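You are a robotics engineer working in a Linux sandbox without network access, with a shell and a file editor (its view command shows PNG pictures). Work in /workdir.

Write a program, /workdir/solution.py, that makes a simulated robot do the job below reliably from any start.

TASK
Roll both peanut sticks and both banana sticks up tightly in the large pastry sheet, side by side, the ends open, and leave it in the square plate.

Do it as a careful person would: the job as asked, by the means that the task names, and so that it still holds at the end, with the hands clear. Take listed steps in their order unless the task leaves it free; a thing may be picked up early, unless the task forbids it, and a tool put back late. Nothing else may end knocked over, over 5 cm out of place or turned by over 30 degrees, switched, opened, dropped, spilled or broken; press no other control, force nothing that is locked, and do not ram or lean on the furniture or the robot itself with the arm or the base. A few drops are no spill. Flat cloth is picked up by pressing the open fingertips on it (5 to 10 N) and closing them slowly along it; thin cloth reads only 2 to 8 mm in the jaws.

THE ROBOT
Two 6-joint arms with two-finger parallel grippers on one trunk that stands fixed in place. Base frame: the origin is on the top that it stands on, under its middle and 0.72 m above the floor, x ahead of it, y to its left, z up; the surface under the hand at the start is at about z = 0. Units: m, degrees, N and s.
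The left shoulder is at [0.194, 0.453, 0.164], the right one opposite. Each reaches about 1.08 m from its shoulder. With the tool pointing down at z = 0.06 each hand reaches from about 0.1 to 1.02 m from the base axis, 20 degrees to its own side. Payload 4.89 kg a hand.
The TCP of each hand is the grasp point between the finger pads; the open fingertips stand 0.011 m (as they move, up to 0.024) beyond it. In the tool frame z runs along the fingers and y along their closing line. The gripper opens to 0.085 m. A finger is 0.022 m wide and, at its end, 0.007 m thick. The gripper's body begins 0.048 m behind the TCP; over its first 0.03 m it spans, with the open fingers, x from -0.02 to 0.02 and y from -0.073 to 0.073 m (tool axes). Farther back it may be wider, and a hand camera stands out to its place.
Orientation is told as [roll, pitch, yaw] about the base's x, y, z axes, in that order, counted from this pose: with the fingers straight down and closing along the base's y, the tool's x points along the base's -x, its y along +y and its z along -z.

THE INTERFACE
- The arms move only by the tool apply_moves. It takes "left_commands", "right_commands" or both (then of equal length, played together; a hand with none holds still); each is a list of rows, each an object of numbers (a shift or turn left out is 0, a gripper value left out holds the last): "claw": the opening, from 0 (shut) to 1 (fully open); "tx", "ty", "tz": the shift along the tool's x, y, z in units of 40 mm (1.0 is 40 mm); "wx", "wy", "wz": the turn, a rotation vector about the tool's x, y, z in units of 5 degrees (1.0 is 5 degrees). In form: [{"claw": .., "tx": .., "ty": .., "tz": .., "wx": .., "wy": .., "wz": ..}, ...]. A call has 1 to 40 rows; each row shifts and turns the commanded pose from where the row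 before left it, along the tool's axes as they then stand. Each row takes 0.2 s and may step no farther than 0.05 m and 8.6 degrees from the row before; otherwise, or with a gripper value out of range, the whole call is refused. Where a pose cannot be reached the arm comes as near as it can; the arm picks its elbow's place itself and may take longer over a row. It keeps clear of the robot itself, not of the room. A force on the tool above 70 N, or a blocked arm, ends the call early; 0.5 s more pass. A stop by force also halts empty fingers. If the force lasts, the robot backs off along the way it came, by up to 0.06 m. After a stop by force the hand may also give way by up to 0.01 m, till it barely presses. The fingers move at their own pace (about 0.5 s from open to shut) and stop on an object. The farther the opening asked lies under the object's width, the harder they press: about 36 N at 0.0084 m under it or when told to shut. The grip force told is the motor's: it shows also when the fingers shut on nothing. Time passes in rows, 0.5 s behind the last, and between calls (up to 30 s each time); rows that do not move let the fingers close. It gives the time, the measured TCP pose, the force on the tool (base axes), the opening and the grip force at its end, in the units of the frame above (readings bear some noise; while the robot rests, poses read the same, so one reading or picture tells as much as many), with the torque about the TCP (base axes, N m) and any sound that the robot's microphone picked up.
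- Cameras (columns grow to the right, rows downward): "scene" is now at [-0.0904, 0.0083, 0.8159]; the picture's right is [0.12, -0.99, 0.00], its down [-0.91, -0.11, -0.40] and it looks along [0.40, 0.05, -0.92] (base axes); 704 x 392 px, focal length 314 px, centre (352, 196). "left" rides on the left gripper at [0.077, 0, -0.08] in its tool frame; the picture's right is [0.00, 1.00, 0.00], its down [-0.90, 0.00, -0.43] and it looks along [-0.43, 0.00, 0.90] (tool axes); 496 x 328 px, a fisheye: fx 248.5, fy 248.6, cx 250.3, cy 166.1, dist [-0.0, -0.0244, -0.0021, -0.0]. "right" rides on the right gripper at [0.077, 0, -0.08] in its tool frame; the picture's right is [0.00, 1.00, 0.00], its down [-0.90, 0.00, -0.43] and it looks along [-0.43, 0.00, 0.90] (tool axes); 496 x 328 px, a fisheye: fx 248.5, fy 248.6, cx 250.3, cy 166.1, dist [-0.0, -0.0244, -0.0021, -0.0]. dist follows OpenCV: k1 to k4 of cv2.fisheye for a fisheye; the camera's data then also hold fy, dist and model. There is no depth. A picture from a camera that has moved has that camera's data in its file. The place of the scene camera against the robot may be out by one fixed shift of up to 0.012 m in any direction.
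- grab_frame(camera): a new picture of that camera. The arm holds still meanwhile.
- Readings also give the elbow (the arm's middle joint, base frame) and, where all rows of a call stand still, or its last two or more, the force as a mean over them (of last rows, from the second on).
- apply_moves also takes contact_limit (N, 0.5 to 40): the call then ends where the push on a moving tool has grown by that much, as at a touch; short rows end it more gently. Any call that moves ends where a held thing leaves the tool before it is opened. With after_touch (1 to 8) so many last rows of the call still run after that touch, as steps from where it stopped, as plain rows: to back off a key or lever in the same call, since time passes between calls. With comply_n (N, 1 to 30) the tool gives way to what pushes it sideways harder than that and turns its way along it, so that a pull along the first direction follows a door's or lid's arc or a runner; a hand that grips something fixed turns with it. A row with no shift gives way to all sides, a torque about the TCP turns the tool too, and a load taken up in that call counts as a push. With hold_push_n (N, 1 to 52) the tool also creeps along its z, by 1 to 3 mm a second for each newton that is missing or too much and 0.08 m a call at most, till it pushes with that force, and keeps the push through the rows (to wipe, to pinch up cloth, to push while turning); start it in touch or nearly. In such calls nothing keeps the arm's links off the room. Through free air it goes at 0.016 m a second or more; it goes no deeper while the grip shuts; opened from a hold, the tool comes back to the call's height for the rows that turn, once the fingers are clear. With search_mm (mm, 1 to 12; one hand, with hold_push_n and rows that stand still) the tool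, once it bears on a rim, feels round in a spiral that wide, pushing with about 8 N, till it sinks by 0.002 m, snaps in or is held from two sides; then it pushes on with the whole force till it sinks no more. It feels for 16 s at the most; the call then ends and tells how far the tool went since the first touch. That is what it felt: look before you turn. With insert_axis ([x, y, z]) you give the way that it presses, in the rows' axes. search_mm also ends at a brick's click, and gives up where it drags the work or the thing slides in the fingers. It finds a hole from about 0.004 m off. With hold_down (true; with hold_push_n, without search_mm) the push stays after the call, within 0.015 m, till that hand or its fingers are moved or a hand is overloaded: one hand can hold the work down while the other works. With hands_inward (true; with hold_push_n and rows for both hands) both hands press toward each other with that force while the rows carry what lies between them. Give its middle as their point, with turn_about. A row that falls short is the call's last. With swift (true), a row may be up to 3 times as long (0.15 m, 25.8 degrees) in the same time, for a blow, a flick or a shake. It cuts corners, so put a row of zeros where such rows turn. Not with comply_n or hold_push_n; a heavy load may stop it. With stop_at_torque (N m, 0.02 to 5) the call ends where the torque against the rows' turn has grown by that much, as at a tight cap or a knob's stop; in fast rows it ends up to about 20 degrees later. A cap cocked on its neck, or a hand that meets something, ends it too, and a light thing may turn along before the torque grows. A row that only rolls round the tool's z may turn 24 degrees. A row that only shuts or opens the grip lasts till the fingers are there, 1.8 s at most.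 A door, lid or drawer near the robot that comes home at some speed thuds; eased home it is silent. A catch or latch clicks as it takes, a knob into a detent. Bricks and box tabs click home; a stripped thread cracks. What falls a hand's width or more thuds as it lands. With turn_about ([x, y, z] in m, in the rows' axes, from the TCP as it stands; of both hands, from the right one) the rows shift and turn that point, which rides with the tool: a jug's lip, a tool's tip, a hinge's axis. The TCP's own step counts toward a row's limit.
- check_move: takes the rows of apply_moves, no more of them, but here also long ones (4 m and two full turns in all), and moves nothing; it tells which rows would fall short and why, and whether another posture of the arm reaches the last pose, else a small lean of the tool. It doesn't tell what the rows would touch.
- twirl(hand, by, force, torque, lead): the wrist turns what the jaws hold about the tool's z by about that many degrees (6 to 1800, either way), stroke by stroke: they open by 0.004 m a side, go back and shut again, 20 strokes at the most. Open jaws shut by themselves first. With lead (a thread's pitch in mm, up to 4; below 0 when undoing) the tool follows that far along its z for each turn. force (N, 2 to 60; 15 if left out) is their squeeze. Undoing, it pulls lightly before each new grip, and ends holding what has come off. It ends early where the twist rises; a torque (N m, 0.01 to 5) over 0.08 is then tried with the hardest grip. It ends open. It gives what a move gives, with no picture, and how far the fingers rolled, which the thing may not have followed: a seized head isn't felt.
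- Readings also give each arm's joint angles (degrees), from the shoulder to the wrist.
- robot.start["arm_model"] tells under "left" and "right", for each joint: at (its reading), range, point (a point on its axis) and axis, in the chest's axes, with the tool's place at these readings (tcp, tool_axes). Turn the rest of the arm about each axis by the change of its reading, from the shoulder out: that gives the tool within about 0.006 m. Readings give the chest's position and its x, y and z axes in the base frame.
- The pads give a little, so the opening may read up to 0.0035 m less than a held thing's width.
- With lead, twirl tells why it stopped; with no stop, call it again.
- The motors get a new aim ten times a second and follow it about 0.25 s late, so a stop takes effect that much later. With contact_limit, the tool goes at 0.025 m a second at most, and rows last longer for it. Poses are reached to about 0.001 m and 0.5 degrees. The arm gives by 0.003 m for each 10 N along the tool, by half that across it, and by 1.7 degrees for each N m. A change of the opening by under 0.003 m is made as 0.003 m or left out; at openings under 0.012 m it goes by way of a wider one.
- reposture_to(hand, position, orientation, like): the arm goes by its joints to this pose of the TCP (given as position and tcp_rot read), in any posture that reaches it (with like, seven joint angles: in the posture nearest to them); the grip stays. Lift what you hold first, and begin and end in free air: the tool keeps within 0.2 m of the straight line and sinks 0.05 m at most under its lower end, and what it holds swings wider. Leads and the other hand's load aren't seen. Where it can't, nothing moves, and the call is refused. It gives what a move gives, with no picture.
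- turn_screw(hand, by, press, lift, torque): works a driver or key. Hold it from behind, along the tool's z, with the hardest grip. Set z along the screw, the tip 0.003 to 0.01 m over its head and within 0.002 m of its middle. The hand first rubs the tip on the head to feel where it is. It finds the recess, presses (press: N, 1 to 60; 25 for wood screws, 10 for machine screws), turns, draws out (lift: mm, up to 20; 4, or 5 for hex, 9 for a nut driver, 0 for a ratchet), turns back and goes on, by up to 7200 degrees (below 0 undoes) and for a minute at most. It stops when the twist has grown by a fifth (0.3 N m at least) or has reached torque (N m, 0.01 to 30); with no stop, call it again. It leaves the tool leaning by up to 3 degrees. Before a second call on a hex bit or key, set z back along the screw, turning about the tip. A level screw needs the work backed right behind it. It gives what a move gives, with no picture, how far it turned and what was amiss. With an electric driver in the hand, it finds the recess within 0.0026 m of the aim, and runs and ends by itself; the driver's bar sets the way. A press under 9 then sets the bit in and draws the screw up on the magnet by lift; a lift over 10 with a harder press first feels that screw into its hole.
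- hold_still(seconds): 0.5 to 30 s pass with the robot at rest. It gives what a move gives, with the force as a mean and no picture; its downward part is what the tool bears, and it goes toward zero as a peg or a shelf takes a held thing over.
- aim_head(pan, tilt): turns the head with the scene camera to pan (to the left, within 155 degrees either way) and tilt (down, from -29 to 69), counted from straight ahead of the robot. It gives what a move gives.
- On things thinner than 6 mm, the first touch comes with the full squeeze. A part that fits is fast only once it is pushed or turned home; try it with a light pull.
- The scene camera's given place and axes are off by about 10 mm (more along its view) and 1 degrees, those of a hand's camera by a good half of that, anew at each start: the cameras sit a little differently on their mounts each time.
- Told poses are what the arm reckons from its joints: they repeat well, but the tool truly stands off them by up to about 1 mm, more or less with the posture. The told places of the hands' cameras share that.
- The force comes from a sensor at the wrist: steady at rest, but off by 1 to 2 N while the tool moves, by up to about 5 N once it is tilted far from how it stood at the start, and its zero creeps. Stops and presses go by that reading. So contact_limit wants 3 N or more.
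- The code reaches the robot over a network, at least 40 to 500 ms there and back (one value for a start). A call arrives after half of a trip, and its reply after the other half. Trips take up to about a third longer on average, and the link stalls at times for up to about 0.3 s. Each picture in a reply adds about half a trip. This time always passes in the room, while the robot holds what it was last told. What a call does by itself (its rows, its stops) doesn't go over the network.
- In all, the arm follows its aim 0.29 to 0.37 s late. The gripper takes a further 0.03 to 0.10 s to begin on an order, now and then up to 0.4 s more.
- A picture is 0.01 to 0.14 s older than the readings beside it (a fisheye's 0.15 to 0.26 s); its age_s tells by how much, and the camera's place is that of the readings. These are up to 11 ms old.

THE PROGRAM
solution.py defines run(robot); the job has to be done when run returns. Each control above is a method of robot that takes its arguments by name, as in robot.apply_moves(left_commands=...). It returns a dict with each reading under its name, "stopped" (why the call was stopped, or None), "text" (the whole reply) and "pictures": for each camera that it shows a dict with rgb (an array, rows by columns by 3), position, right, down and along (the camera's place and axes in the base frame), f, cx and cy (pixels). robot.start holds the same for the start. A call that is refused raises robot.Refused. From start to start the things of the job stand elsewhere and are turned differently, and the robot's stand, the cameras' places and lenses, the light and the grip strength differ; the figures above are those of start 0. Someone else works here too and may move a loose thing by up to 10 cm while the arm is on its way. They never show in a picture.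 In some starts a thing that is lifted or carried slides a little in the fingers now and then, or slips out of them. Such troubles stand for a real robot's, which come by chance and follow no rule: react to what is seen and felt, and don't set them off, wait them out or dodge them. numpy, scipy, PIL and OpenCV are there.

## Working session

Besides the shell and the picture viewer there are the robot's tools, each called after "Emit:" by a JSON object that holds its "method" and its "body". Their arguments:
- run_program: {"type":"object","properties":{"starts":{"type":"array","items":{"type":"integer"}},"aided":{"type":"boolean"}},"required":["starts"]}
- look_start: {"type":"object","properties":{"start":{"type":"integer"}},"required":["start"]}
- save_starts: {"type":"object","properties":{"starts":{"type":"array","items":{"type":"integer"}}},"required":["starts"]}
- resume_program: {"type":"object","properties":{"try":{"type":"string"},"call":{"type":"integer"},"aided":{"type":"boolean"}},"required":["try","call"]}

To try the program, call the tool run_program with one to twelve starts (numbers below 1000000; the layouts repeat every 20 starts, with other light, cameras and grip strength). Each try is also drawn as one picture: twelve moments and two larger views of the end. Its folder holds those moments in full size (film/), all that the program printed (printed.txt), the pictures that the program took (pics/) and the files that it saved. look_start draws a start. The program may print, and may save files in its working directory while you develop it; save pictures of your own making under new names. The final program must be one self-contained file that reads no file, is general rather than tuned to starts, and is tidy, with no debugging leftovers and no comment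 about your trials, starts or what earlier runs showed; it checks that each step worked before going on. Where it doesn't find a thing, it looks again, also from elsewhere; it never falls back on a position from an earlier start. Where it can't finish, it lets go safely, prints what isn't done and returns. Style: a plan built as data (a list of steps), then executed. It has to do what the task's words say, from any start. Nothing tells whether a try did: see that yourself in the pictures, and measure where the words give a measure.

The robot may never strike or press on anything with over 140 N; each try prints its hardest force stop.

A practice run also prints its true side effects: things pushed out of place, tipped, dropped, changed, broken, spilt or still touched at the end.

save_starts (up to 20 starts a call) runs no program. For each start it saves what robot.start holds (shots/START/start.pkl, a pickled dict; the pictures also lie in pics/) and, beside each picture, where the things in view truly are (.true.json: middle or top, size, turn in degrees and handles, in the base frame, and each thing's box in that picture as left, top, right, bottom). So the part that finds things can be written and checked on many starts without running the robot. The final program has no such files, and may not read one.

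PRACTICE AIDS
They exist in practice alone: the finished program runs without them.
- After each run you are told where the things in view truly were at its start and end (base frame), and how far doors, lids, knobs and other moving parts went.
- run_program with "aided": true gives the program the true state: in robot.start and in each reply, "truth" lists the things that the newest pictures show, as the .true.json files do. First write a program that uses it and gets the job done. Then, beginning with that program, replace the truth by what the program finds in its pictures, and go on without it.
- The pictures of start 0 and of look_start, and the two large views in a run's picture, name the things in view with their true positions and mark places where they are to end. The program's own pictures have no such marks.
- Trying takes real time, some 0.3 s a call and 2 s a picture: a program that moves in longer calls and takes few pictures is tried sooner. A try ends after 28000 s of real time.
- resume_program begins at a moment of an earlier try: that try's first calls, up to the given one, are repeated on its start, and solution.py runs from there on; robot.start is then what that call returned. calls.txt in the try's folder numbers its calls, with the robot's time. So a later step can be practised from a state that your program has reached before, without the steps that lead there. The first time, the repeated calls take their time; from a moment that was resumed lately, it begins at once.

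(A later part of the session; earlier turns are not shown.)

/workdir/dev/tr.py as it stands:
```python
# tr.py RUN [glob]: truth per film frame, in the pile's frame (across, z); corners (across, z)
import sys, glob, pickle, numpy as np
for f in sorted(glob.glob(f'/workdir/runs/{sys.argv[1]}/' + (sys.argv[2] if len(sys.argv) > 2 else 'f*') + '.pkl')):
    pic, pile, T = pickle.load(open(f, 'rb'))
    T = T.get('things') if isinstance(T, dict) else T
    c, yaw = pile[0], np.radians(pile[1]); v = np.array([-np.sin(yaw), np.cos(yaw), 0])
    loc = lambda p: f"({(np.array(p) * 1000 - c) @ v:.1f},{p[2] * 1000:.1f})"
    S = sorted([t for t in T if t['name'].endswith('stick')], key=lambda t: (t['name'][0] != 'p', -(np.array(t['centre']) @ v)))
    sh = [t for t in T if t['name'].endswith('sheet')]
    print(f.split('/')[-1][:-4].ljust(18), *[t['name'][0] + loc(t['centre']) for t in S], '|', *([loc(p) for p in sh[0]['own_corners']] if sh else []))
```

```bash
cd /workdir && python3 dev/tr.py 069_start514 | head -60 && ls runs/069_start514 | head -60
```

```text
f000_start         p(8.8,17.0) p(-8.2,17.0) b(8.8,33.0) b(-7.2,33.0) | (-18.3,37.0) (-17.1,38.0) (24.0,28.0) (24.6,27.0)
f001_o38_w34.7_g3.1 p(8.8,17.0) p(-7.2,17.0) b(8.8,33.0) b(-8.2,33.0) | (-18.3,37.0) (-18.1,38.0) (22.0,27.0) (22.6,27.0)
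f002_o35_w34.7_g2.6 p(8.8,17.0) p(-7.2,17.0) b(8.8,33.0) b(-8.2,33.0) | (-18.3,37.0) (-18.1,38.0) (22.0,27.0) (22.6,27.0)
f003_o39_w39.9_g0.1 p(8.8,17.0) p(-7.2,17.0) b(8.8,33.0) b(-7.2,33.0) | (-18.3,37.0) (-18.1,38.0) (23.0,27.0) (23.6,28.0)
f004_o34_w36.0_g9.4 p(8.8,19.0) p(-8.1,18.0) b(8.8,36.0) b(-8.1,35.0) | (-15.4,41.0) (-16.1,41.0) (25.8,32.0) (22.6,33.0)
f005_o38_w38.8_g0.1 p(9.8,18.0) p(-8.1,17.0) b(8.8,35.0) b(-8.1,33.0) | (-16.3,38.0) (-17.1,39.0) (24.9,32.0) (23.6,31.0)
f006_o33_w35.7_g14.5 p(8.8,20.0) p(-8.1,17.0) b(8.8,38.0) b(-7.1,34.0) | (-14.3,40.0) (-14.1,41.0) (25.8,33.0) (23.7,33.0)
f007_o36_w36.7_g0.0 p(8.8,18.0) p(-8.1,17.0) b(8.8,35.0) b(-8.1,33.0) | (-16.3,39.0) (-16.1,39.0) (24.8,30.0) (22.6,30.0)
f008_o40_w39.5_g0.1 p(9.8,18.0) p(-8.1,17.0) b(9.8,35.0) b(-7.1,33.0) | (-15.3,38.0) (-16.1,39.0) (25.9,31.0) (23.6,30.0)
f009_o33_w35.7_g13.3 p(7.8,23.0) p(-9.1,17.0) b(7.8,40.0) b(-8.1,36.0) | (-14.4,42.0) (-14.1,42.0) (27.8,35.0) (22.6,34.0)
f010_o38_w38.5_g0.2 p(8.8,18.0) p(-8.1,17.0) b(8.8,35.0) b(-8.1,34.0) | (-19.3,38.0) (-16.1,39.0) (24.9,34.0) (21.6,31.0)
f011_o33_w34.3_g9.4 p(6.8,17.0) p(-9.2,17.0) b(6.8,38.0) b(-9.1,34.0) | (-18.3,38.0) (-18.2,39.0) (26.8,37.0) (20.6,34.0)
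f012_o36_w35.3_g0.9 p(6.8,17.0) p(-9.2,17.0) b(6.8,33.0) b(-9.1,33.0) | (-20.3,37.0) (-18.1,38.0) (22.8,31.0) (20.6,30.0)
f013_o40_w39.2_g0.0 p(6.8,17.0) p(-9.2,17.0) b(6.8,33.0) b(-9.1,33.0) | (-20.3,37.0) (-19.1,38.0) (22.8,30.0) (20.6,30.0)
f014_o45_w45.1_g0.1 p(6.8,17.0) p(-9.2,17.0) b(6.8,33.0) b(-9.1,33.0) | (-20.3,37.0) (-19.1,38.0) (22.8,30.0) (20.6,30.0)
calls.txt
f000_start.pkl
f000_start.png
f001_o38_w34.7_g3.1.pkl
f001_o38_w34.7_g3.1.png
f002_o35_w34.7_g2.6.pkl
f002_o35_w34.7_g2.6.png
f003_o39_w39.9_g0.1.pkl
f003_o39_w39.9_g0.1.png
f004_o34_w36.0_g9.4.pkl
f004_o34_w36.0_g9.4.png
f005_o38_w38.8_g0.1.pkl
f005_o38_w38.8_g0.1.png
f006_o33_w35.7_g14.5.pkl
f006_o33_w35.7_g14.5.png
f007_o36_w36.7_g0.0.pkl
f007_o36_w36.7_g0.0.png
f008_o40_w39.5_g0.1.pkl
f008_o40_w39.5_g0.1.png
f009_o33_w35.7_g13.3.pkl
f009_o33_w35.7_g13.3.png
f010_o38_w38.5_g0.2.pkl
f010_o38_w38.5_g0.2.png
f011_o33_w34.3_g9.4.pkl
f011_o33_w34.3_g9.4.png
f012_o36_w35.3_g0.9.pkl
f012_o36_w35.3_g0.9.png
f013_o40_w39.2_g0.0.pkl
f013_o40_w39.2_g0.0.png
f014_o45_w45.1_g0.1.pkl
f014_o45_w45.1_g0.1.png
film
film.png
log.txt
pics
printed.txt
solution.py
state123.pkl
```

```bash
cd /workdir && wc -l dev/s/*.py && cat dev/s/a_base.py dev/s/c_hand.py
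```

```text
   10 dev/s/_resume.py
  107 dev/s/a_base.py
  305 dev/s/b_vision.py
  171 dev/s/c_hand.py
  581 dev/s/d_job.py
   74 dev/s/hook.py
   10 dev/s/x1.py
   50 dev/s/x2.py
   17 dev/s/x3.py
    6 dev/s/x4.py
 1331 total
"""Roll two peanut sticks and two banana sticks up in a pastry sheet and leave the roll in the plate.

The left hand does the work and finds things with its own camera. It lays the sheet so that one end
hangs over the board's edge, crimps a lip into the other, piles the four sticks side by side across
it, winds both ends round them and carries the roll to the plate.

Lengths are in mm, angles in degrees and forces in N; places are given in the base frame.
"""
import re
from collections import namedtuple
from functools import partial
from itertools import combinations_with_replacement, product

import cv2
import numpy as np
from scipy.optimize import least_squares
from scipy.spatial.transform import Rotation

UP = np.array([0.0, 0.0, 1.0])
POINTING_DOWN = np.diag([-1.0, 1.0, -1.0])
OPEN = 85.0
HEAD_ASIDE = {'pan': 60, 'tilt': 60}

SHEET_LENGTH, STICK_LENGTH, STICK_WIDTH = 198.0, 95.0, 16.0
STICK_GRIP = {'peanut': 15.5, 'banana': 15.0}  # opening for each stick at which the jaws hold it gently
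STICK_SIGHT = 12.0  # height of the part of a stick that a camera sees from above
FLOOR, BOARD, SHEET, RIM = 4.0, 8.0, 9.0, 34.0  # heights: tray's and plate's floor, board, sheet, plate's rim
PILE_TOP = SHEET + 2 * STICK_WIDTH
OVERHANG = 11.5  # of the sheet over the board's edge, enough to get a finger under it
LIP = 14.5  # width of the lip that is crimped into the sheet
LIP_LOSS = 13.0  # by which the standing lip makes the sheet look shorter, at the most
INNER_FLAP = 77.0  # goes up one side of the pile, over its top and round the far edge
WIPE = 25.0  # distance from the roll's middle at which a finger wipes the outer flap down
LOOSE = 38.5  # opening that folds the pastry to the sticks but does not press them
ROLL_GRIP = (34.8, 36.0)  # width of the roll between jaws that hold it, by how far its flaps overlap
ROLL_HOLD = 6.0  # height of the fingertips over the underside of the roll that they carry
WIDEST_ROLL = 56.0  # a wider one has come open


class Failed(Exception):
    """A step could not be done."""


# ---------------------------------------------------------------------------------------- geometry

def sin(angle):
    return np.sin(np.radians(angle))


def cos(angle):
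    return np.cos(np.radians(angle))


def heading(yaw):
    return np.array([cos(yaw), sin(yaw), 0.0])


def bearing(vector):
    return np.degrees(np.arctan2(vector[1], vector[0]))


def nearest(angle, to, period=180):
    """The angle that equals the given one, but for whole periods, and lies nearest to another."""
    return to + (angle - to + period / 2) % period - period / 2


def raised(point, z):
    return np.array([point[0], point[1], z], float)


def apart(a, b):
    return np.hypot(a[0] - b[0], a[1] - b[1])


def turn(axis, angle):
    return Rotation.from_rotvec(np.asarray(axis, float) * np.radians(angle)).as_matrix()


class Box(namedtuple('Box', 'centre yaw length width')):
    """A level rectangle whose length runs along its yaw."""

    def local(self, points):
        """Coordinates of the points along and across the box."""
        offset = np.asarray(points)[..., :2] - self.centre[:2]
        return offset @ heading(self.yaw)[:2], offset @ heading(self.yaw + 90)[:2]

    def point(self, along, across=0.0):
        return self.centre + heading(self.yaw) * along + heading(self.yaw + 90) * across

    def outside(self, points):
        """How far the points lie outside the outline; below zero within it."""
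        along, across = self.local(points)
        return np.maximum(abs(along) - self.length / 2, abs(across) - self.width / 2)

    def facing(self, yaw):
        """The same rectangle, with that side as its length which runs nearest to the yaw."""
        new = nearest(self.yaw, yaw, 90)
        if round((new - self.yaw) / 90) % 2:
            return Box(self.centre, new, self.width, self.length)
        return self._replace(yaw=new)


def box_around(points, z):
    centre, (length, width), yaw = cv2.minAreaRect(np.float32(points[:, :2]))
    box = Box(raised(centre, z), yaw, length, width)
    return box if length >= width else box.facing(yaw + 90)



# ------------------------------------------------------------------------------------------ motion

# A pose of the TCP and an opening, to be reached in at least so many rows of at most so many mm.
Aim = namedtuple('Aim', 'position axes opening rows pace', defaults=(OPEN, 1, 40.0))


def pointing(yaw, lean=0.0):
    """The tool's axes with the fingers down; a lean tips the hand's body along the yaw."""
    return turn(UP, yaw) @ turn([0, 1, 0], lean) @ POINTING_DOWN


def finger_reach(opening):
    """How far the fingertips, which swing on links, stand beyond the TCP."""
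    return np.sqrt(57.1 ** 2 - (opening / 2 - 5) ** 2) - 32.5


def tips_at(point, axes, opening, **timing):
    """The aim that puts the middle between the fingertips at the point."""
    return Aim(point - axes[:, 2] * finger_reach(opening), axes, opening, **timing)


def corners_at(point, yaw, lean, opening, **timing):
    """The aim that puts the lowest corners of the leaning fingers on both sides of the point."""
    axes = pointing(yaw, lean)
    return tips_at(point + 3 * heading(yaw) + 11 * axes[:, 0], axes, opening, **timing)


class Section:
    """An upright plane in which the jaws open. Places in it are a distance along its yaw and a height."""

    def __init__(self, origin, yaw):
        self.origin, self.yaw = raised(origin, 0), yaw

    def distance(self, point):
        return (point - self.origin) @ heading(self.yaw)

    def at(self, distance, z, opening, tilt=0.0, finger=0, **timing):
        """The aim with the fingertips there; finger -1 or 1 puts the near or the far one there instead.

        A tilt tips the hand's body toward larger distances.
        """
        tipped = turn(heading(self.yaw + 90), tilt)
        point = self.origin + distance * heading(self.yaw) + z * UP
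        point -= finger * opening / 2 * tipped @ heading(self.yaw)
        return tips_at(point, tipped @ pointing(nearest(self.yaw + 90, -30)), opening, **timing)


def split(start, way):
    """One aim for each row of a way."""
    steps = []
    for aim in way:
        shift = aim.position - start.position
        swing = Rotation.from_matrix(start.axes.T @ aim.axes).as_rotvec(degrees=True)
        most = 23 if np.allclose([*shift, *swing[:2]], 0, atol=1e-7) else 8.4
        count = int(np.ceil(max(aim.rows, np.linalg.norm(shift) / aim.pace, np.linalg.norm(swing) / most) - 1e-6))
        for part in np.arange(1, count + 1) / count:
            axes = start.axes @ Rotation.from_rotvec(swing * part, degrees=True).as_matrix()
            steps.append(Aim(start.position + shift * part, axes, aim.opening))
        start = aim
    return steps


class Hand:
    """One arm, its gripper and its camera."""

    def __init__(self, robot, side):
        self.robot, self.side = robot, side
        self.mount = np.zeros(6)
        self.reply = robot.start
        self.aim = self.measured(OPEN)

    @property
    def width(self):
        return self.reply[f'{self.side}_width'] * 1000

    @property
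    def grip(self):
        return self.reply[f'{self.side}_finger_force']

    @property
    def yaw(self):
        return nearest(bearing(self.aim.axes[:, 1]) - 90, -50, 360)

    def holds(self):
        return self.grip > 0.7 and self.width > 0.4

    def measured(self, opening):
        axes = Rotation.from_euler('xyz', self.reply[f'{self.side}_tcp_rot'], degrees=True).as_matrix()
        return Aim(np.array(self.reply[f'{self.side}_position']) * 1000, axes @ POINTING_DOWN, opening)

    def commands(self, steps):
        rows = []
        for last, step in zip([self.aim, *steps], steps):
            shift = last.axes.T @ (step.position - last.position) / 40
            swing = Rotation.from_matrix(last.axes.T @ step.axes).as_rotvec(degrees=True) / 5
            values = np.round([*shift, *swing, np.clip(step.opening / OPEN, 0, 1)], 7).tolist()
            rows.append(dict(zip(('tx', 'ty', 'tz', 'wx', 'wy', 'wz', 'claw'), values)))
        return {f'{self.side}_commands': rows}

    def reaches(self, *way):
        steps = split(self.aim, way)
        steps = steps[::-int(np.ceil(len(steps) / 40))][::-1]
        return 'every row is in reach' in self.robot.check_move(**self.commands(steps))['text']

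    def move(self, *way, **options):
        """Follow a way. False if it ended early at a touch."""
        steps = split(self.aim, way)
        for _ in range(12):
            batch, steps = steps[:40], steps[40:]
            self.reply = self.robot.apply_moves(**self.commands(batch), **options)
            stop, short = self.reply['stopped'], 'short by' in self.reply['text']
            row = re.search(r'row (\d+)', stop or '')
            done = min(int(row[1]), len(batch)) if row else len(batch)
            self.settle(batch[done - 1], bool(stop) or short or 'hold_push_n' in options)
            if short:
                raise Failed('a pose was out of reach')
            if stop and 'left the tool' in stop:
                steps = split(self.aim, batch[done:] + steps)
            elif stop and 'contact_limit' in options:
                return False
            elif stop:
                raise Failed(stop)
            if not steps:
                return True
        raise Failed('the arm keeps stopping')

    def set_jaws(self, *openings):
        """Move the jaws alone: only while the hand stands still do they stop exactly."""
        self.move(*(self.aim._replace(opening=opening, rows=2) for opening in openings))

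    def settle(self, aim, interrupted):
        """Keep track of the commanded pose, from which the next rows count."""
        measured = self.measured(aim.opening)
        free = np.linalg.norm(self.reply[f'{self.side}_contact_force']) < 2.5
        astray = (np.linalg.norm(measured.position - aim.position) > 0.9
                  or Rotation.from_matrix(measured.axes.T @ aim.axes).magnitude() > np.radians(0.9))
        self.aim = measured if interrupted or free and astray else aim

    def route(self, aim):
        """A way through free air to the aim, which turns the wrist the way round that its range allows."""
        here = self.aim._replace(opening=aim.opening, rows=1, pace=40.0)
        way = [here._replace(position=raised(here.position, 85))] if here.position[2] < 75 else []
        swing = nearest(bearing(aim.axes[:, 1]) - 90, -50, 360) - self.yaw
        if abs(swing) > 100:
            way += [(way or [here])[0]._replace(axes=turn(UP, swing * part) @ here.axes) for part in (0.5, 1)]
        return [*way, aim]

    def look(self):
        """A picture from the hand's camera, without the parts that the fingers hide."""
        position, axes = self.aim[:2]
        reach, half = finger_reach(self.width), self.width / 2
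        profile = ((0, reach), (9, reach), (-2, reach - 36), (24, reach - 36), (20, -50), (-18, -50))
        fingers = [position + np.array([(x, side * (half + y), z) for x in (-12, 12) for y, z in profile]) @ axes.T
                   for side in (-1, 1)]
        return View(self.robot.grab_frame(camera=self.side)['pictures'][self.side], self.mount, fingers)

    def look_from(self, aim):
        """Go there, come to rest and look."""
        self.move(*self.route(aim), aim._replace(rows=2))
        return self.look()

    def look_at(self, point, distance, yaw):
        """Look down on a point, leaning the hand where the arm needs the room; None if out of reach."""
        for lean in (0, 20, 28, 36, 44):
            axes = pointing(yaw, lean)
            aim = Aim(point - axes @ [12, 0, distance], axes)
            if self.reaches(*self.route(aim)):
                return self.look_from(aim)
        return None
```

```bash
cd /workdir && cat dev/s/d_job.py
```

```text
# --------------------------------------------------------------------------------------------- job

def side_by_side(sticks):
    """The rectangle around two sticks that lie so that one grip takes both, else None."""
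    first, second = sticks
    skew = nearest(second.yaw - first.yaw, 0)
    pair = Box((first.centre + second.centre) / 2, nearest(first.yaw + skew / 2, 0), STICK_LENGTH, 0)
    along, across = pair.local(first.centre)
    if abs(skew) > 16 or abs(along) > 4 or abs(across) > 28 or abs(first.centre[2] - second.centre[2]) > 2:
        return None
    return pair._replace(width=2 * abs(across) + STICK_WIDTH + 11 * sin(abs(skew)))


class Job:
    """What is known about the work, and the steps. A step looks, acts and raises Failed if it didn't work."""

    def __init__(self, robot):
        self.robot = robot
        self.hand = Hand(robot, 'left')
        self.attempt = 0
        self.board = self.plate = self.sheet = self.pile = self.roll = self.landing = None
        self.has_lip = False
        self.stick_places = {}
        self.stiffness = 4.3  # of the jaws in N/mm; measured when they first shut on the sheet

    # ---- looking

    def search(self, what, finder, point, distance, yaw):
        """Look at a point, and again from other sides and from higher up, until the finder succeeds."""
        for aside, swing, farther in ((0, 0, 0), (30, -25, 25), (-30, 20, 25), (0, 0, 110), (0, -70, 110)):
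            view = self.hand.look_at(point + aside * heading(yaw + 90), distance + farther, yaw + swing)
            found = view and finder(view)
            if found:
                return found
        raise Failed(f'{what} is not to be seen')

    def scene_views(self):
        yield View(self.robot.start['pictures']['scene'])
        for pan in (0, 35, -35):
            self.robot.aim_head(pan=pan, tilt=60)
            view = View(self.robot.grab_frame(camera='scene')['pictures']['scene'])
            self.robot.aim_head(**HEAD_ASIDE)
            yield view

    def see_sheet(self):
        """Measure the board and the spread sheet, whose lip is counted as if it lay flat."""
        def finder(view):
            chart = Chart(view, self.board.centre, BOARD, 260)
            board = find_board(chart, self.board)
            sheet = board and find_sheet(chart, board.centre)
            return sheet and (board, *sheet)

        self.board, sheet, dented = self.search('the spread sheet', finder, self.board.point(0, -30), 165, self.board.yaw)
        self.has_lip = self.has_lip and dented
        if not self.has_lip:
            sheet = sheet._replace(yaw=nearest(sheet.yaw, self.board.yaw + 60))
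        folded = np.clip(SHEET_LENGTH - sheet.length, 0, LIP_LOSS * self.has_lip)
        self.sheet = sheet._replace(centre=sheet.point(folded / 2), length=sheet.length + folded)

    def overhang(self, end):
        return -self.board.local(end)[1] - self.board.width / 2

    def from_hanging_end(self):
        return Section(self.sheet.point(-self.sheet.length / 2), self.sheet.yaw)

    def see_sticks(self, kind, near, count=2):
        """So many sticks of a kind, the nearest to a point, from close above them if they lie together."""
        def on_pile(bar):
            return SHEET + STICK_WIDTH if kind == 'banana' and self.pile and self.pile.outside(bar.centre) < 2 else None

        def finder(view):
            sticks = find_sticks(Chart(view, near, near[2] + STICK_SIGHT, 330), kind, on_pile)
            return len(sticks) >= count and sorted(sticks, key=lambda stick: apart(stick.centre, near))[:count]

        for _ in range(3):
            sticks = self.search(f'a {kind} stick', finder, near, 110, self.board.yaw / 2)
            middle = np.mean([stick.centre for stick in sticks], 0)
            if apart(middle, near) < 25:
                break
            near = middle
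        return sticks

    def see_pile(self):
        """How far the pastry reaches to the hanging end and to the lip's side of the pile, and how bare its top is."""
        def finder(view):
            chart = Chart(view, self.pile.centre, PILE_TOP - 3)
            outline = pastry_outline(chart, self.pile.centre)
            if outline is None:
                return None
            along, across = self.pile.local(outline)
            low, high = np.percentile(across[abs(along) < 25], [10, 90])
            top = self.pile._replace(length=70, width=22).outside(chart.places) < 0
            return -low, high, chart.mask('peanut', 'banana')[top].mean()

        return self.search('the pastry', finder, self.pile.centre, 140, self.pile.yaw)

    def see_end(self, side):
        """How far from the pile's middle the sheet ends on the lip's side (1) or on the other (-1)."""
        def finder(view):
            outline = pastry_outline(Chart(view, self.pile.centre, BOARD - 1), self.pile.centre)
            along, across = np.zeros((2, 0)) if outline is None else self.pile.local(outline)
            edge = abs(across[(abs(along) < 14) & (side * across > 0)])
            return len(edge) > 10 and np.median(edge[edge > edge.max() - 12])

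        return self.search("the sheet's end", finder, self.pile.point(0, 70 * side), 140, self.pile.yaw)

    def see_roll(self):
        """The roll's outline. The middle of its filling counts as known, unless the roll lies elsewhere now."""
        def finder(view):
            return find_roll(Chart(view, near.centre, near.centre[2] + 30, 330), near.centre, 260)

        near = self.roll
        for _ in range(3):
            roll = self.search('a closed roll', finder, near.centre, 140, nearest(near.yaw, -30))
            ground = BOARD if self.board.outside(roll.centre) < 10 else FLOOR * (self.plate.outside(roll.centre) < 0)
            roll = roll._replace(centre=raised(roll.centre, ground), yaw=nearest(roll.yaw, near.yaw))
            if apart(roll.centre, near.centre) < 25:
                break
            near = roll
        if apart(roll.centre, self.roll.centre) > 15 or abs(roll.yaw - self.roll.yaw) > 12:
            self.roll = roll
        return roll

    def clear_of(self, outline):
        """How far from the roll's middle the near and the far finger pass its outline."""
        if outline.width > OPEN + 15:
            raise Failed('the roll lies too wide open for the jaws')
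        offset = self.roll.local(outline.centre)[1]
        return np.clip(outline.width / 2 + 6 + np.array([-offset, offset]), 28, OPEN / 2)

    # ---- handling

    def squeeze(self, opening, forces, narrowest):
        """Close on something until the jaws press within the given forces; returns the opening."""
        hand = self.hand
        hand.set_jaws(opening)
        for _ in range(6):
            if hand.width < narrowest:
                raise Failed('the jaws close too far')
            if forces[0] <= hand.grip <= forces[1]:
                return opening
            opening += np.clip((hand.grip - np.mean(forces)) / self.stiffness, -1.3, 1.5)
            hand.set_jaws(opening + 5, opening)  # the jaws make no small steps
        raise Failed('the jaws found no gentle hold')

    def shut_on_sheet(self, *way):
        """Follow a way that ends with the jaws shut, and make sure that the sheet is between them."""
        self.hand.move(*way)
        if not self.hand.holds():
            raise Failed('the jaws did not get the sheet')
        self.stiffness = np.clip(self.hand.grip / 8.4, 2, 6)

    def try_lift(self):
        """Raise what the jaws hold a little, and set it down again if it slips."""
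        held = self.hand.aim
        self.hand.move(held._replace(position=held.position + 8 * UP, rows=2))
        if not self.hand.holds():
            self.hand.move(held._replace(rows=2))
            raise Failed('the fingers slip')

    def descend(self, aim, slack=np.inf):
        """Lower the hand to the aim. A touch within the slack above it ends the way; returns by how much."""
        if self.hand.move(aim._replace(pace=5.0), contact_limit=9):
            return 0.0
        early = self.hand.aim.position[2] - aim.position[2] + 1.5
        if early > slack:
            raise Failed('something is in the way of the fingers')
        return early

    def shift_sticks(self, kind, count, bundle, goal):
        """Take one stick or a pair, which the jaws push together, and lay it down at the goal."""
        hand, width = self.hand, count * STICK_WIDTH
        wide = min(OPEN, bundle.width + 9)
        nearer = nearest(bundle.yaw, goal.yaw)
        lifted = raised(bundle.centre, max(bundle.centre[2], goal.centre[2]) + 45)
        for yaw, lean in product((nearer, nearest(nearer + 180, -50, 360)), (20, 28, 36, 44)):
            high = corners_at(lifted, yaw, lean, wide)
            over = corners_at(goal.centre + 42 * UP, goal.yaw, lean, wide)
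            if hand.reaches(*hand.route(high), corners_at(bundle.centre, yaw, lean, wide), high, over):
                break
        else:
            raise Failed('the sticks are out of reach')
        hand.move(*hand.route(high), corners_at(bundle.centre + 24 * UP, yaw, lean, wide))
        low = bundle.centre + 2.2 * UP
        low = low + self.descend(corners_at(low, yaw, lean, wide), 9) * UP
        openings = np.linspace(wide - 4, width + 2.5, int((wide - width) / 4.6) + 1)
        hand.move(*(corners_at(low, yaw, lean, opening) for opening in openings))
        opening = self.squeeze(count * STICK_GRIP[kind], (1.5, 6.5), width - 3)
        if hand.width > width + 3:
            raise Failed('the sticks lie askew in the jaws')
        self.try_lift()

        def above_goal(height, opening, **timing):
            return corners_at(goal.centre + height * UP, goal.yaw, lean, opening, **timing)

        hand.move(corners_at(lifted, yaw, lean, opening, pace=15), above_goal(42, opening))
        height = 2.7 + self.descend(above_goal(2.7, opening))
        hand.move(above_goal(height, width + 6, rows=3), above_goal(52, width + 6, pace=15))

    def pair_up(self, kind, sticks):
        """Bring two sticks that lie apart next to each other on the free part of the sheet."""
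        section = self.from_hanging_end()
        slots = [Box(section.origin + distance * heading(section.yaw) + SHEET * UP, section.yaw - 90, 0, 0)
                 for distance in (32, 60)]
        sticks = sorted(sticks, key=lambda stick: apart(stick.centre, slots[0].centre))
        slots.sort(key=lambda slot: -apart(slot.centre, sticks[1].centre))
        for stick, slot in zip(sticks, slots):
            stick, = self.see_sticks(kind, stick.centre, 1)
            self.shift_sticks(kind, 1, stick._replace(width=STICK_WIDTH + 4), slot)
        self.stick_places[kind] = (slots[0].centre + slots[1].centre) / 2

    def drag_sheet(self, point, yaw, shift, angle):
        """Press two fingertips on the sheet at a point, and move and turn it with them."""
        hand, point = self.hand, raised(point, SHEET)
        yaw = nearest(yaw, -45 - angle / 2)
        pose = partial(tips_at, axes=pointing(yaw), opening=50)
        hand.move(*hand.route(pose(point + 45 * UP)), pose(point + 5 * UP, pace=25), pose(point - 1.7 * UP, rows=2))
        start, rows = hand.aim, max(2, abs(angle) / 24)
        hand.move(*(Aim(start.position + shift * part, turn(UP, angle * part) @ start.axes, 50, rows, 3.0)
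                    for part in (1 / 3, 2 / 3, 1)), hold_push_n=6)
        hand.move(tips_at(point + shift + 40 * UP, pointing(yaw + angle), 50, pace=20))

    def slide_sheet(self, goal, angle):
        """Move the sheet by its middle to the goal, and turn it."""
        middle, shift = self.sheet.centre, raised(goal - self.sheet.centre, 0)
        if abs(angle) > 45:  # one turn, about the point that stays in place, does both
            middle, shift = middle + shift / 2 + np.cross(UP, shift) / 2 * cos(angle / 2) / sin(angle / 2), 0 * shift
        lag = np.clip(0.2 * angle, -6.5, 6.5)  # of the sheet behind the fingers
        self.drag_sheet(middle, self.sheet.yaw + 90, shift, angle + lag)

    def pull_sheet(self, distance):
        """Move the sheet lengthwise by its leading end, so that it does not buckle."""
        lead = self.sheet.point(60 * np.sign(distance))
        self.drag_sheet(lead, self.sheet.yaw, distance * heading(self.sheet.yaw), 0)

    def slide_pile(self, shift):
        """Clasp the pile and slide it, and the sheet with it, that far across itself."""
        hand, at, z = self.hand, Section(self.pile.centre, self.pile.yaw + 90).at, SHEET + 2.5
        hand.move(*hand.route(at(0, 50, 45)))
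        self.descend(at(0, z, 45), 0)
        hand.move(at(0, z, 40), at(0, z, 36))
        opening = self.squeeze(2 * STICK_WIDTH - 0.2, (1, 7), 2 * STICK_WIDTH - 3)
        hand.move(at(shift, z, opening, pace=3.0), at(shift, z, 39, rows=2), at(shift, 60, 39, pace=16))
        self.pile = self.pile._replace(centre=self.pile.point(0, shift))

    def scoop(self, section):
        """Slip one finger under the hanging end, lift it and shut the jaws on it."""
        hand, under = self.hand, partial(section.at, finger=-1)
        hand.move(*hand.route(section.at(5, 70, 22, -10)), under(-6, 30, 22, -20), under(-5, 8, 22, -20, pace=20))
        self.shut_on_sheet(under(-5, 2.3, 22, -20, rows=2), under(2, 2.4, 22, -20, rows=3), under(2.5, 6, 22, -23),
                           under(3.5, 10, 22, -27), under(7, 14, 22, -31), under(11, 16, 22, -35),
                           *(under(12, 16, opening, -35) for opening in (16, 10, 5, 0, 0)))

    def pinch_lip(self, section, z):
        """Shut the upright jaws on the standing lip, with their tips at that height."""
        self.shut_on_sheet(*self.hand.route(section.at(12, 60, 26)), section.at(12, 30, 26), section.at(12, z, 26, rows=3),
                           *(section.at(distance, z, opening)
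                             for distance, opening in ((12.5, 18), (13, 11), (14, 5), (LIP, 0), (LIP, 0))))

    def pluck(self, section):
        """Pick up an end that lies flat: push its edge into a loop with one finger and shut on that."""
        hand, outer = self.hand, partial(section.at, finger=-1)
        hand.move(*hand.route(outer(-4, 60, 40, -4)), outer(-4, 14, 40, -4), outer(-4, BOARD, 40, -4, rows=2))
        hand.move(hand.aim._replace(position=hand.aim.position + 12 * heading(section.yaw), rows=4), hold_push_n=3)
        way = ((8, 40), (10, 30), (12, 20), (14, 12), (16, 7), (18, 3), (20, 0), (20, 0))
        self.shut_on_sheet(*(outer(distance, SHEET + 0.7, opening) for distance, opening in way))

    def wind(self, section, held, top, tilt):
        """Swing the end that is held at that distance up and round the pile, keeping it taut, and let go."""
        hand = self.hand
        side = section.distance(self.pile.centre) - STICK_WIDTH
        radius = side - held
        way = [section.at(side - radius * cos(angle), SHEET + radius * sin(angle), 0, tilt * (1 - angle / 88))
               for angle in (12, 24, 36, 48, 60, 72, 88)]
        radius -= top - SHEET - 1  # from here on it bends round the pile's upper edge
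< truncated lines 278-292 >
... section.at(distance - 8, 66, 40, 0, -1, rows=3)]
        hand.move(*away)

    def clasp_roll(self, section, z, near, far, slack=0.0):
        """Come down on both sides of the roll, at those distances, and close the jaws on it loosely."""
        middle, wide = (far - near) / 2, near + far
        self.hand.move(*self.hand.route(section.at(middle, 60, wide)), section.at(middle, 48, wide))
        z += self.descend(section.at(middle, z, wide), slack)
        ajar = section.at(0, z, LOOSE)._replace(opening=LOOSE + 7)
        parts = np.linspace(1, 0, int((wide - ajar.opening) / 4) + 2)[1:]
        self.hand.move(*(section.at(middle * part, z, ajar.opening * (1 - part) + wide * part) for part in parts), ajar)
        self.hand.set_jaws(LOOSE)
        return z

    def release_roll(self, section, z):
        """Open so wide that no finger brushes the flap up, and rise."""
        self.hand.move(section.at(0, z, 46), section.at(2, z, 60, rows=2), section.at(2, 60, 60, pace=16))

    def let_go(self):
        """Set down what the jaws carry, open them and rise clear."""
        hand = self.hand
        if hand.holds() and hand.width > 8 and hand.aim.position[2] > 60:
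            hand.move(hand.aim._replace(position=raised(hand.aim.position, 25), pace=5.0), contact_limit=5)
        opening = max(hand.aim.opening, hand.width) + (25 if self.roll else 8)
        loose = hand.aim._replace(opening=min(OPEN, opening), rows=2)
        hand.move(loose, loose._replace(position=raised(loose.position, max(loose.position[2], 110)), pace=15.0))

    # ---- the steps

    def take_position(self):
        """Bring the left hand in over the table and swing the right arm round out of its way."""
        x, y, z = self.hand.aim.position
        places = []
        if y > 720:  # beyond the screen that stands beside the table: clear its rail and go over it
            y = max(y, 990) if z < 380 else y
            places = [(x, y, z), (x, y, 470)]
        places += [(420, 500, 470 if places else max(z, 260)), (380, 250, 260)]
        self.robot.aim_head(**HEAD_ASIDE)
        right = Hand(self.robot, 'right')
        right.move(Aim(np.array([280, -190, 340]), pointing(-20)),
                   *(Aim([60, -420, 340] + 285 * heading(angle), pointing(-20)) for angle in range(65, 146, 20)))
        self.hand.move(*(Aim(np.array(place, float), pointing(0)) for place in places))

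    def survey(self):
        """Find the board and the plate, and calibrate the hand's camera on the board."""
        for view in self.scene_views():
            self.board = spot_board(Chart(view, [380, 0], BOARD, 450))
            self.plate = find_plate(Chart(view, [380, 0], RIM, 450))
            if self.board and self.plate:
                break
        else:
            raise Failed('the board and the plate are not to be seen')
        rough = self.board
        board = self.search('the board', lambda view: spot_board(Chart(view, rough.centre, BOARD, 260)),
                            rough.centre, 215, rough.yaw)
        views = []
        for aside, swing, z in ((0, -180, 190), (0, -90, 150), (-55, 0, 170), (55, 0, 200)):
            aim = Aim(raised(board.point(0, aside), z + 15 * self.attempt), pointing(board.yaw + swing))
            if self.hand.reaches(*self.hand.route(aim)):
                views.append(self.hand.look_from(aim))
        result = calibrate(views, board.centre)
        if result is None:
            raise Failed('the views of the board do not agree')
        self.hand.mount, self.board = result

    def find_filling(self):
        """Note roughly where the sticks lie, looking round the board if need be."""
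        for azimuth, distance in ((90, 55), (90, 150), (45, 150), (-90, 120), (-45, 150), (0, 100)):
            point = self.board.centre + distance * heading(self.board.yaw + azimuth)
            view = self.hand.look_at(point, 190, self.board.yaw)
            for kind in {'peanut', 'banana'} - set(self.stick_places) if view else ():
                sticks = find_sticks(Chart(view, point, FLOOR + STICK_SIGHT, 330), kind, lambda bar: None)
                sticks = sorted(sticks, key=lambda stick: stick.centre[2] != FLOOR)[:2]
                if len(sticks) == 2:
                    self.stick_places[kind] = (sticks[0].centre + sticks[1].centre) / 2
            if len(self.stick_places) == 2:
                return
        raise Failed('the sticks are not all to be seen')

    def lay_sheet(self):
        """Slide the sheet until it lies across the board with a plain end hanging over the right edge."""
        for slides in range(6):
            self.see_sheet()
            end = self.sheet.point(-self.sheet.length / 2)
            angle = nearest(self.board.yaw + 90 - self.sheet.yaw, -60, 360)
            allowed = 1 if slides < 3 else 1.6
            if abs(self.board.local(end)[0]) > 14 * allowed or abs(angle) > (4 if self.has_lip else 7) * allowed:
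                length = min(self.sheet.length, SHEET_LENGTH)
                self.slide_sheet(self.board.point(0, (length - self.board.width) / 2 - OVERHANG), angle)
            elif abs(self.overhang(end) - OVERHANG) > 2.5 * allowed:
                self.pull_sheet(self.overhang(end) - OVERHANG)
            else:
                return
        raise Failed('the sheet does not follow the fingers')

    def crimp_lip(self):
        """Fold the hanging end up so that it stays standing and can be gripped from above later."""
        if self.attempt:
            self.lay_sheet()
        if self.has_lip:
            return
        section = self.from_hanging_end()
        self.scoop(section)
        self.hand.move(section.at(14, 17, 0, -18, rows=3), section.at(15, 15, 0, rows=3),
                       section.at(15, BOARD, 0, rows=3), section.at(15, BOARD, 0, rows=2))
        self.hand.move(*(section.at(15, 10, opening) for opening in (0, 10, 26, 26)), section.at(15, 60, 26, rows=3))
        self.has_lip = True
        self.see_sheet()
        if not self.has_lip:
            raise Failed('the lip did not stay up')

    def lay_pair(self, kind, layer):
        """Lay both sticks of a kind side by side across the sheet, as the pile's lower or upper layer."""
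        if layer == 0:
            if self.attempt:
                self.see_sheet()
            centre = self.sheet.point(self.sheet.length / 2 - INNER_FLAP - STICK_WIDTH)
            self.pile = Box(raised(centre, SHEET), nearest(self.sheet.yaw + 90, 0), STICK_LENGTH, 2 * STICK_WIDTH)
        goal = self.pile._replace(centre=self.pile.centre + layer * STICK_WIDTH * UP)
        for moves in range(3):
            sticks = self.see_sticks(kind, self.stick_places[kind])
            self.stick_places[kind] = (sticks[0].centre + sticks[1].centre) / 2
            pair = side_by_side(sticks)
            if pair is None:
                self.pair_up(kind, sticks)
                continue
            along, across = goal.local(pair.centre)
            if abs(along) < 7 and abs(across) < 4.5 and pair.width < 42 and abs(nearest(pair.yaw - goal.yaw, 0)) < 7:
                return
            self.shift_sticks(kind, 2, pair, goal)
            self.stick_places[kind] = goal.centre
        raise Failed(f'the {kind} sticks do not lie on the pile yet')

    def wind_inner_flap(self):
        """Take the sheet by its lip and wind that end over the pile."""
        reach = self.see_end(1)
        if reach < 55:  # it has bunched up beside the pile
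            section = Section(self.pile.centre, self.pile.yaw + 90)
            self.release_roll(section, self.clasp_roll(section, SHEET + 3, 24, reach + 5))
        elif self.attempt < 3:
            unfolded = np.clip(INNER_FLAP + STICK_WIDTH, reach, reach + LIP)
            section = Section(self.pile.point(0, unfolded), self.pile.yaw - 90)
            self.pinch_lip(section, SHEET + 2 - 0.7 * self.attempt)
            self.wind(section, LIP, PILE_TOP, 0)
        else:
            section = Section(self.pile.point(0, reach), self.pile.yaw - 90)
            self.pluck(section)
            self.wind(section, 20, PILE_TOP, 0)
        _, spread, bare = self.see_pile()
        if spread > 40 or bare > 0.6 and reach >= 55:
            raise Failed('the inner flap does not lie over the sticks')

    def wind_outer_flap(self):
        """Take the hanging end and wind it round the pile and the inner flap."""
        reach = self.see_end(-1)
        excess = self.overhang(self.pile.point(0, -reach)) - OVERHANG
        if reach > 85 and abs(excess) > (2 if self.attempt else 4):
            self.slide_pile(excess)
            reach = self.see_end(-1)
        section = Section(self.pile.point(0, -reach), self.pile.yaw + 90)
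        if self.overhang(section.origin) > 5 and self.attempt < 3:
            self.scoop(section)
            self.wind(section, 12, PILE_TOP + 1, -35)
        elif reach > 55:
            self.pluck(section)
            self.wind(section, 20, PILE_TOP + 1, 0)
        spread, _, bare = self.see_pile()
        if spread > 36 or bare > 0.6:
            raise Failed('the outer flap does not lie round the roll')
        self.roll = self.pile._replace(centre=raised(self.pile.centre, BOARD))

    def close_roll(self):
        """Should the inner flap have fallen open meanwhile, wind it on the outside."""
        if self.see_pile()[1] > 48:
            self.roll = self.roll._replace(yaw=self.pile.yaw + 180)
            self.wind_inner_flap()

    def tighten(self):
        """Wipe the outer flap down near both ends of the roll, without a squeeze that would push the sticks out."""
        near, far, slack = (*self.clear_of(self.see_roll()), 12) if self.attempt else (31, WIPE, 0)
        for along in (-40, 40):
            section, z = Section(self.roll.point(along), self.roll.yaw + 90), self.roll.centre[2] + 4
            if self.hand.reaches(*self.hand.route(section.at(-3, 60, 56)), section.at(0, z, 36)):
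                self.release_roll(section, self.clasp_roll(section, z, near, far, slack))

    def choose_landing(self):
        """Find a place in the plate's well that keeps clear of what lies there already."""
        def finder(view):
            plate = find_plate(Chart(view, self.plate.centre, RIM, 280))
            return plate and (plate, plate_contents(Chart(view, plate.centre, FLOOR + 5), plate))

        self.plate, contents = self.search('the plate', finder, self.plate.centre, 230, -30)
        centre, yaw = self.plate.centre, -45
        if len(contents):
            yaw = nearest(bearing(contents.mean(0) - centre) + 90, -30)
            gaps = Box(centre, yaw, 0, 0).local(contents)[1]
            centre = centre - np.sign(gaps.mean()) * np.clip(48 - abs(gaps).min(), 0, 16) * heading(yaw + 90)
        self.landing = Box(centre, yaw, 0, 0)

    def in_plate(self, roll):
        return apart(roll.centre, self.plate.centre) < 30

    def carry_roll(self, opening):
        """Carry the roll to its landing place, following the plate if that has been moved, and set it down."""
        hand = self.hand
        way = [hand.aim._replace(position=hand.aim.position + 40 * UP, rows=3)]
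        for z in (60, 150, 60, 150):
            over = Section(self.landing.centre, self.landing.yaw + 90).at(0, z, opening)
            hand.move(*way, over, over)
            way = []
            plate = find_plate(Chart(hand.look(), self.plate.centre, RIM, 300))
            if plate and apart(plate.centre, self.plate.centre) < 15:
                break
            if plate:
                self.landing = self.landing._replace(centre=self.landing.centre + plate.centre - self.plate.centre)
                self.plate = self.plate._replace(centre=plate.centre)
        self.roll = self.landing
        section = Section(self.landing.centre, self.landing.yaw + 90)
        z = FLOOR + ROLL_HOLD - 0.2
        hand.move(section.at(0, 40, opening))
        self.release_roll(section, z + self.descend(section.at(0, z, opening)))

    def serve(self):
        """Clasp the roll in the middle, which also presses the outer flap home, and put it in the plate."""
        outline = self.see_roll()
        if self.in_plate(outline):
            return
        section = Section(self.roll.centre, self.roll.yaw + 90)
        near, far = self.clear_of(outline)
        self.clasp_roll(section, self.roll.centre[2] + ROLL_HOLD, near, far if self.attempt else WIPE, 12)
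        narrowest = min(ROLL_GRIP) - 1 - self.attempt  # jaws that close farther are making the pile buckle
        opening = self.squeeze(max(ROLL_GRIP) - 5 / self.stiffness, (3.2, 8.8), narrowest)
        self.try_lift()
        self.carry_roll(opening)
        if not self.in_plate(self.see_roll()):
            raise Failed('the roll does not lie in the plate')

    def inspect(self):
        """Make sure that the roll has stayed closed, and else tighten it again."""
        if self.attempt:
            self.tighten()
        if self.see_roll().width > WIDEST_ROLL:
            raise Failed('the roll has come open')


# -------------------------------------------------------------------------------------------- plan

Step = namedtuple('Step', 'title action arguments attempts')

PLAN = [
    Step('bring the arms into position', Job.take_position, (), 1),
    Step('find the board and the plate', Job.survey, (), 3),
    Step('find the sticks', Job.find_filling, (), 2),
    Step('lay the sheet across the board', Job.lay_sheet, (), 2),
    Step('crimp a lip into the hanging end', Job.crimp_lip, (), 4),
    Step('turn the sheet round', Job.lay_sheet, (), 2),
    Step('lay the peanut sticks on the sheet', Job.lay_pair, ('peanut', 0), 4),
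    Step('lay the banana sticks on them', Job.lay_pair, ('banana', 1), 4),
    Step('wind the inner flap round the sticks', Job.wind_inner_flap, (), 4),
    Step('wind the outer flap round them', Job.wind_outer_flap, (), 4),
    Step('close the roll on both sides', Job.close_roll, (), 4),
    Step('tighten the roll', Job.tighten, (), 2),
    Step('find room in the plate', Job.choose_landing, (), 2),
    Step('put the roll in the plate', Job.serve, (), 5),
    Step('leave the roll tightly closed', Job.inspect, (), 3),
]


def carry_out(job, step):
    """Try a step until it works; after each failure the hand lets go and rises."""
    for job.attempt in range(step.attempts):
        try:
            step.action(job, *step.arguments)
            return True
        except (Failed, job.robot.Refused) as trouble:
            print(f'Could not {step.title}: {trouble}.')
        try:
            job.let_go()
        except (Failed, job.robot.Refused) as trouble:
            print(f'Could not draw back: {trouble}.')
    return False


def run(robot):
    job = Job(robot)
    for number, step in enumerate(PLAN):
        if not carry_out(job, step):
            print('Not done: ' + '; '.join(step.title for step in PLAN[number:]) + '.')
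            return
    print('The roll lies in the plate.')
```

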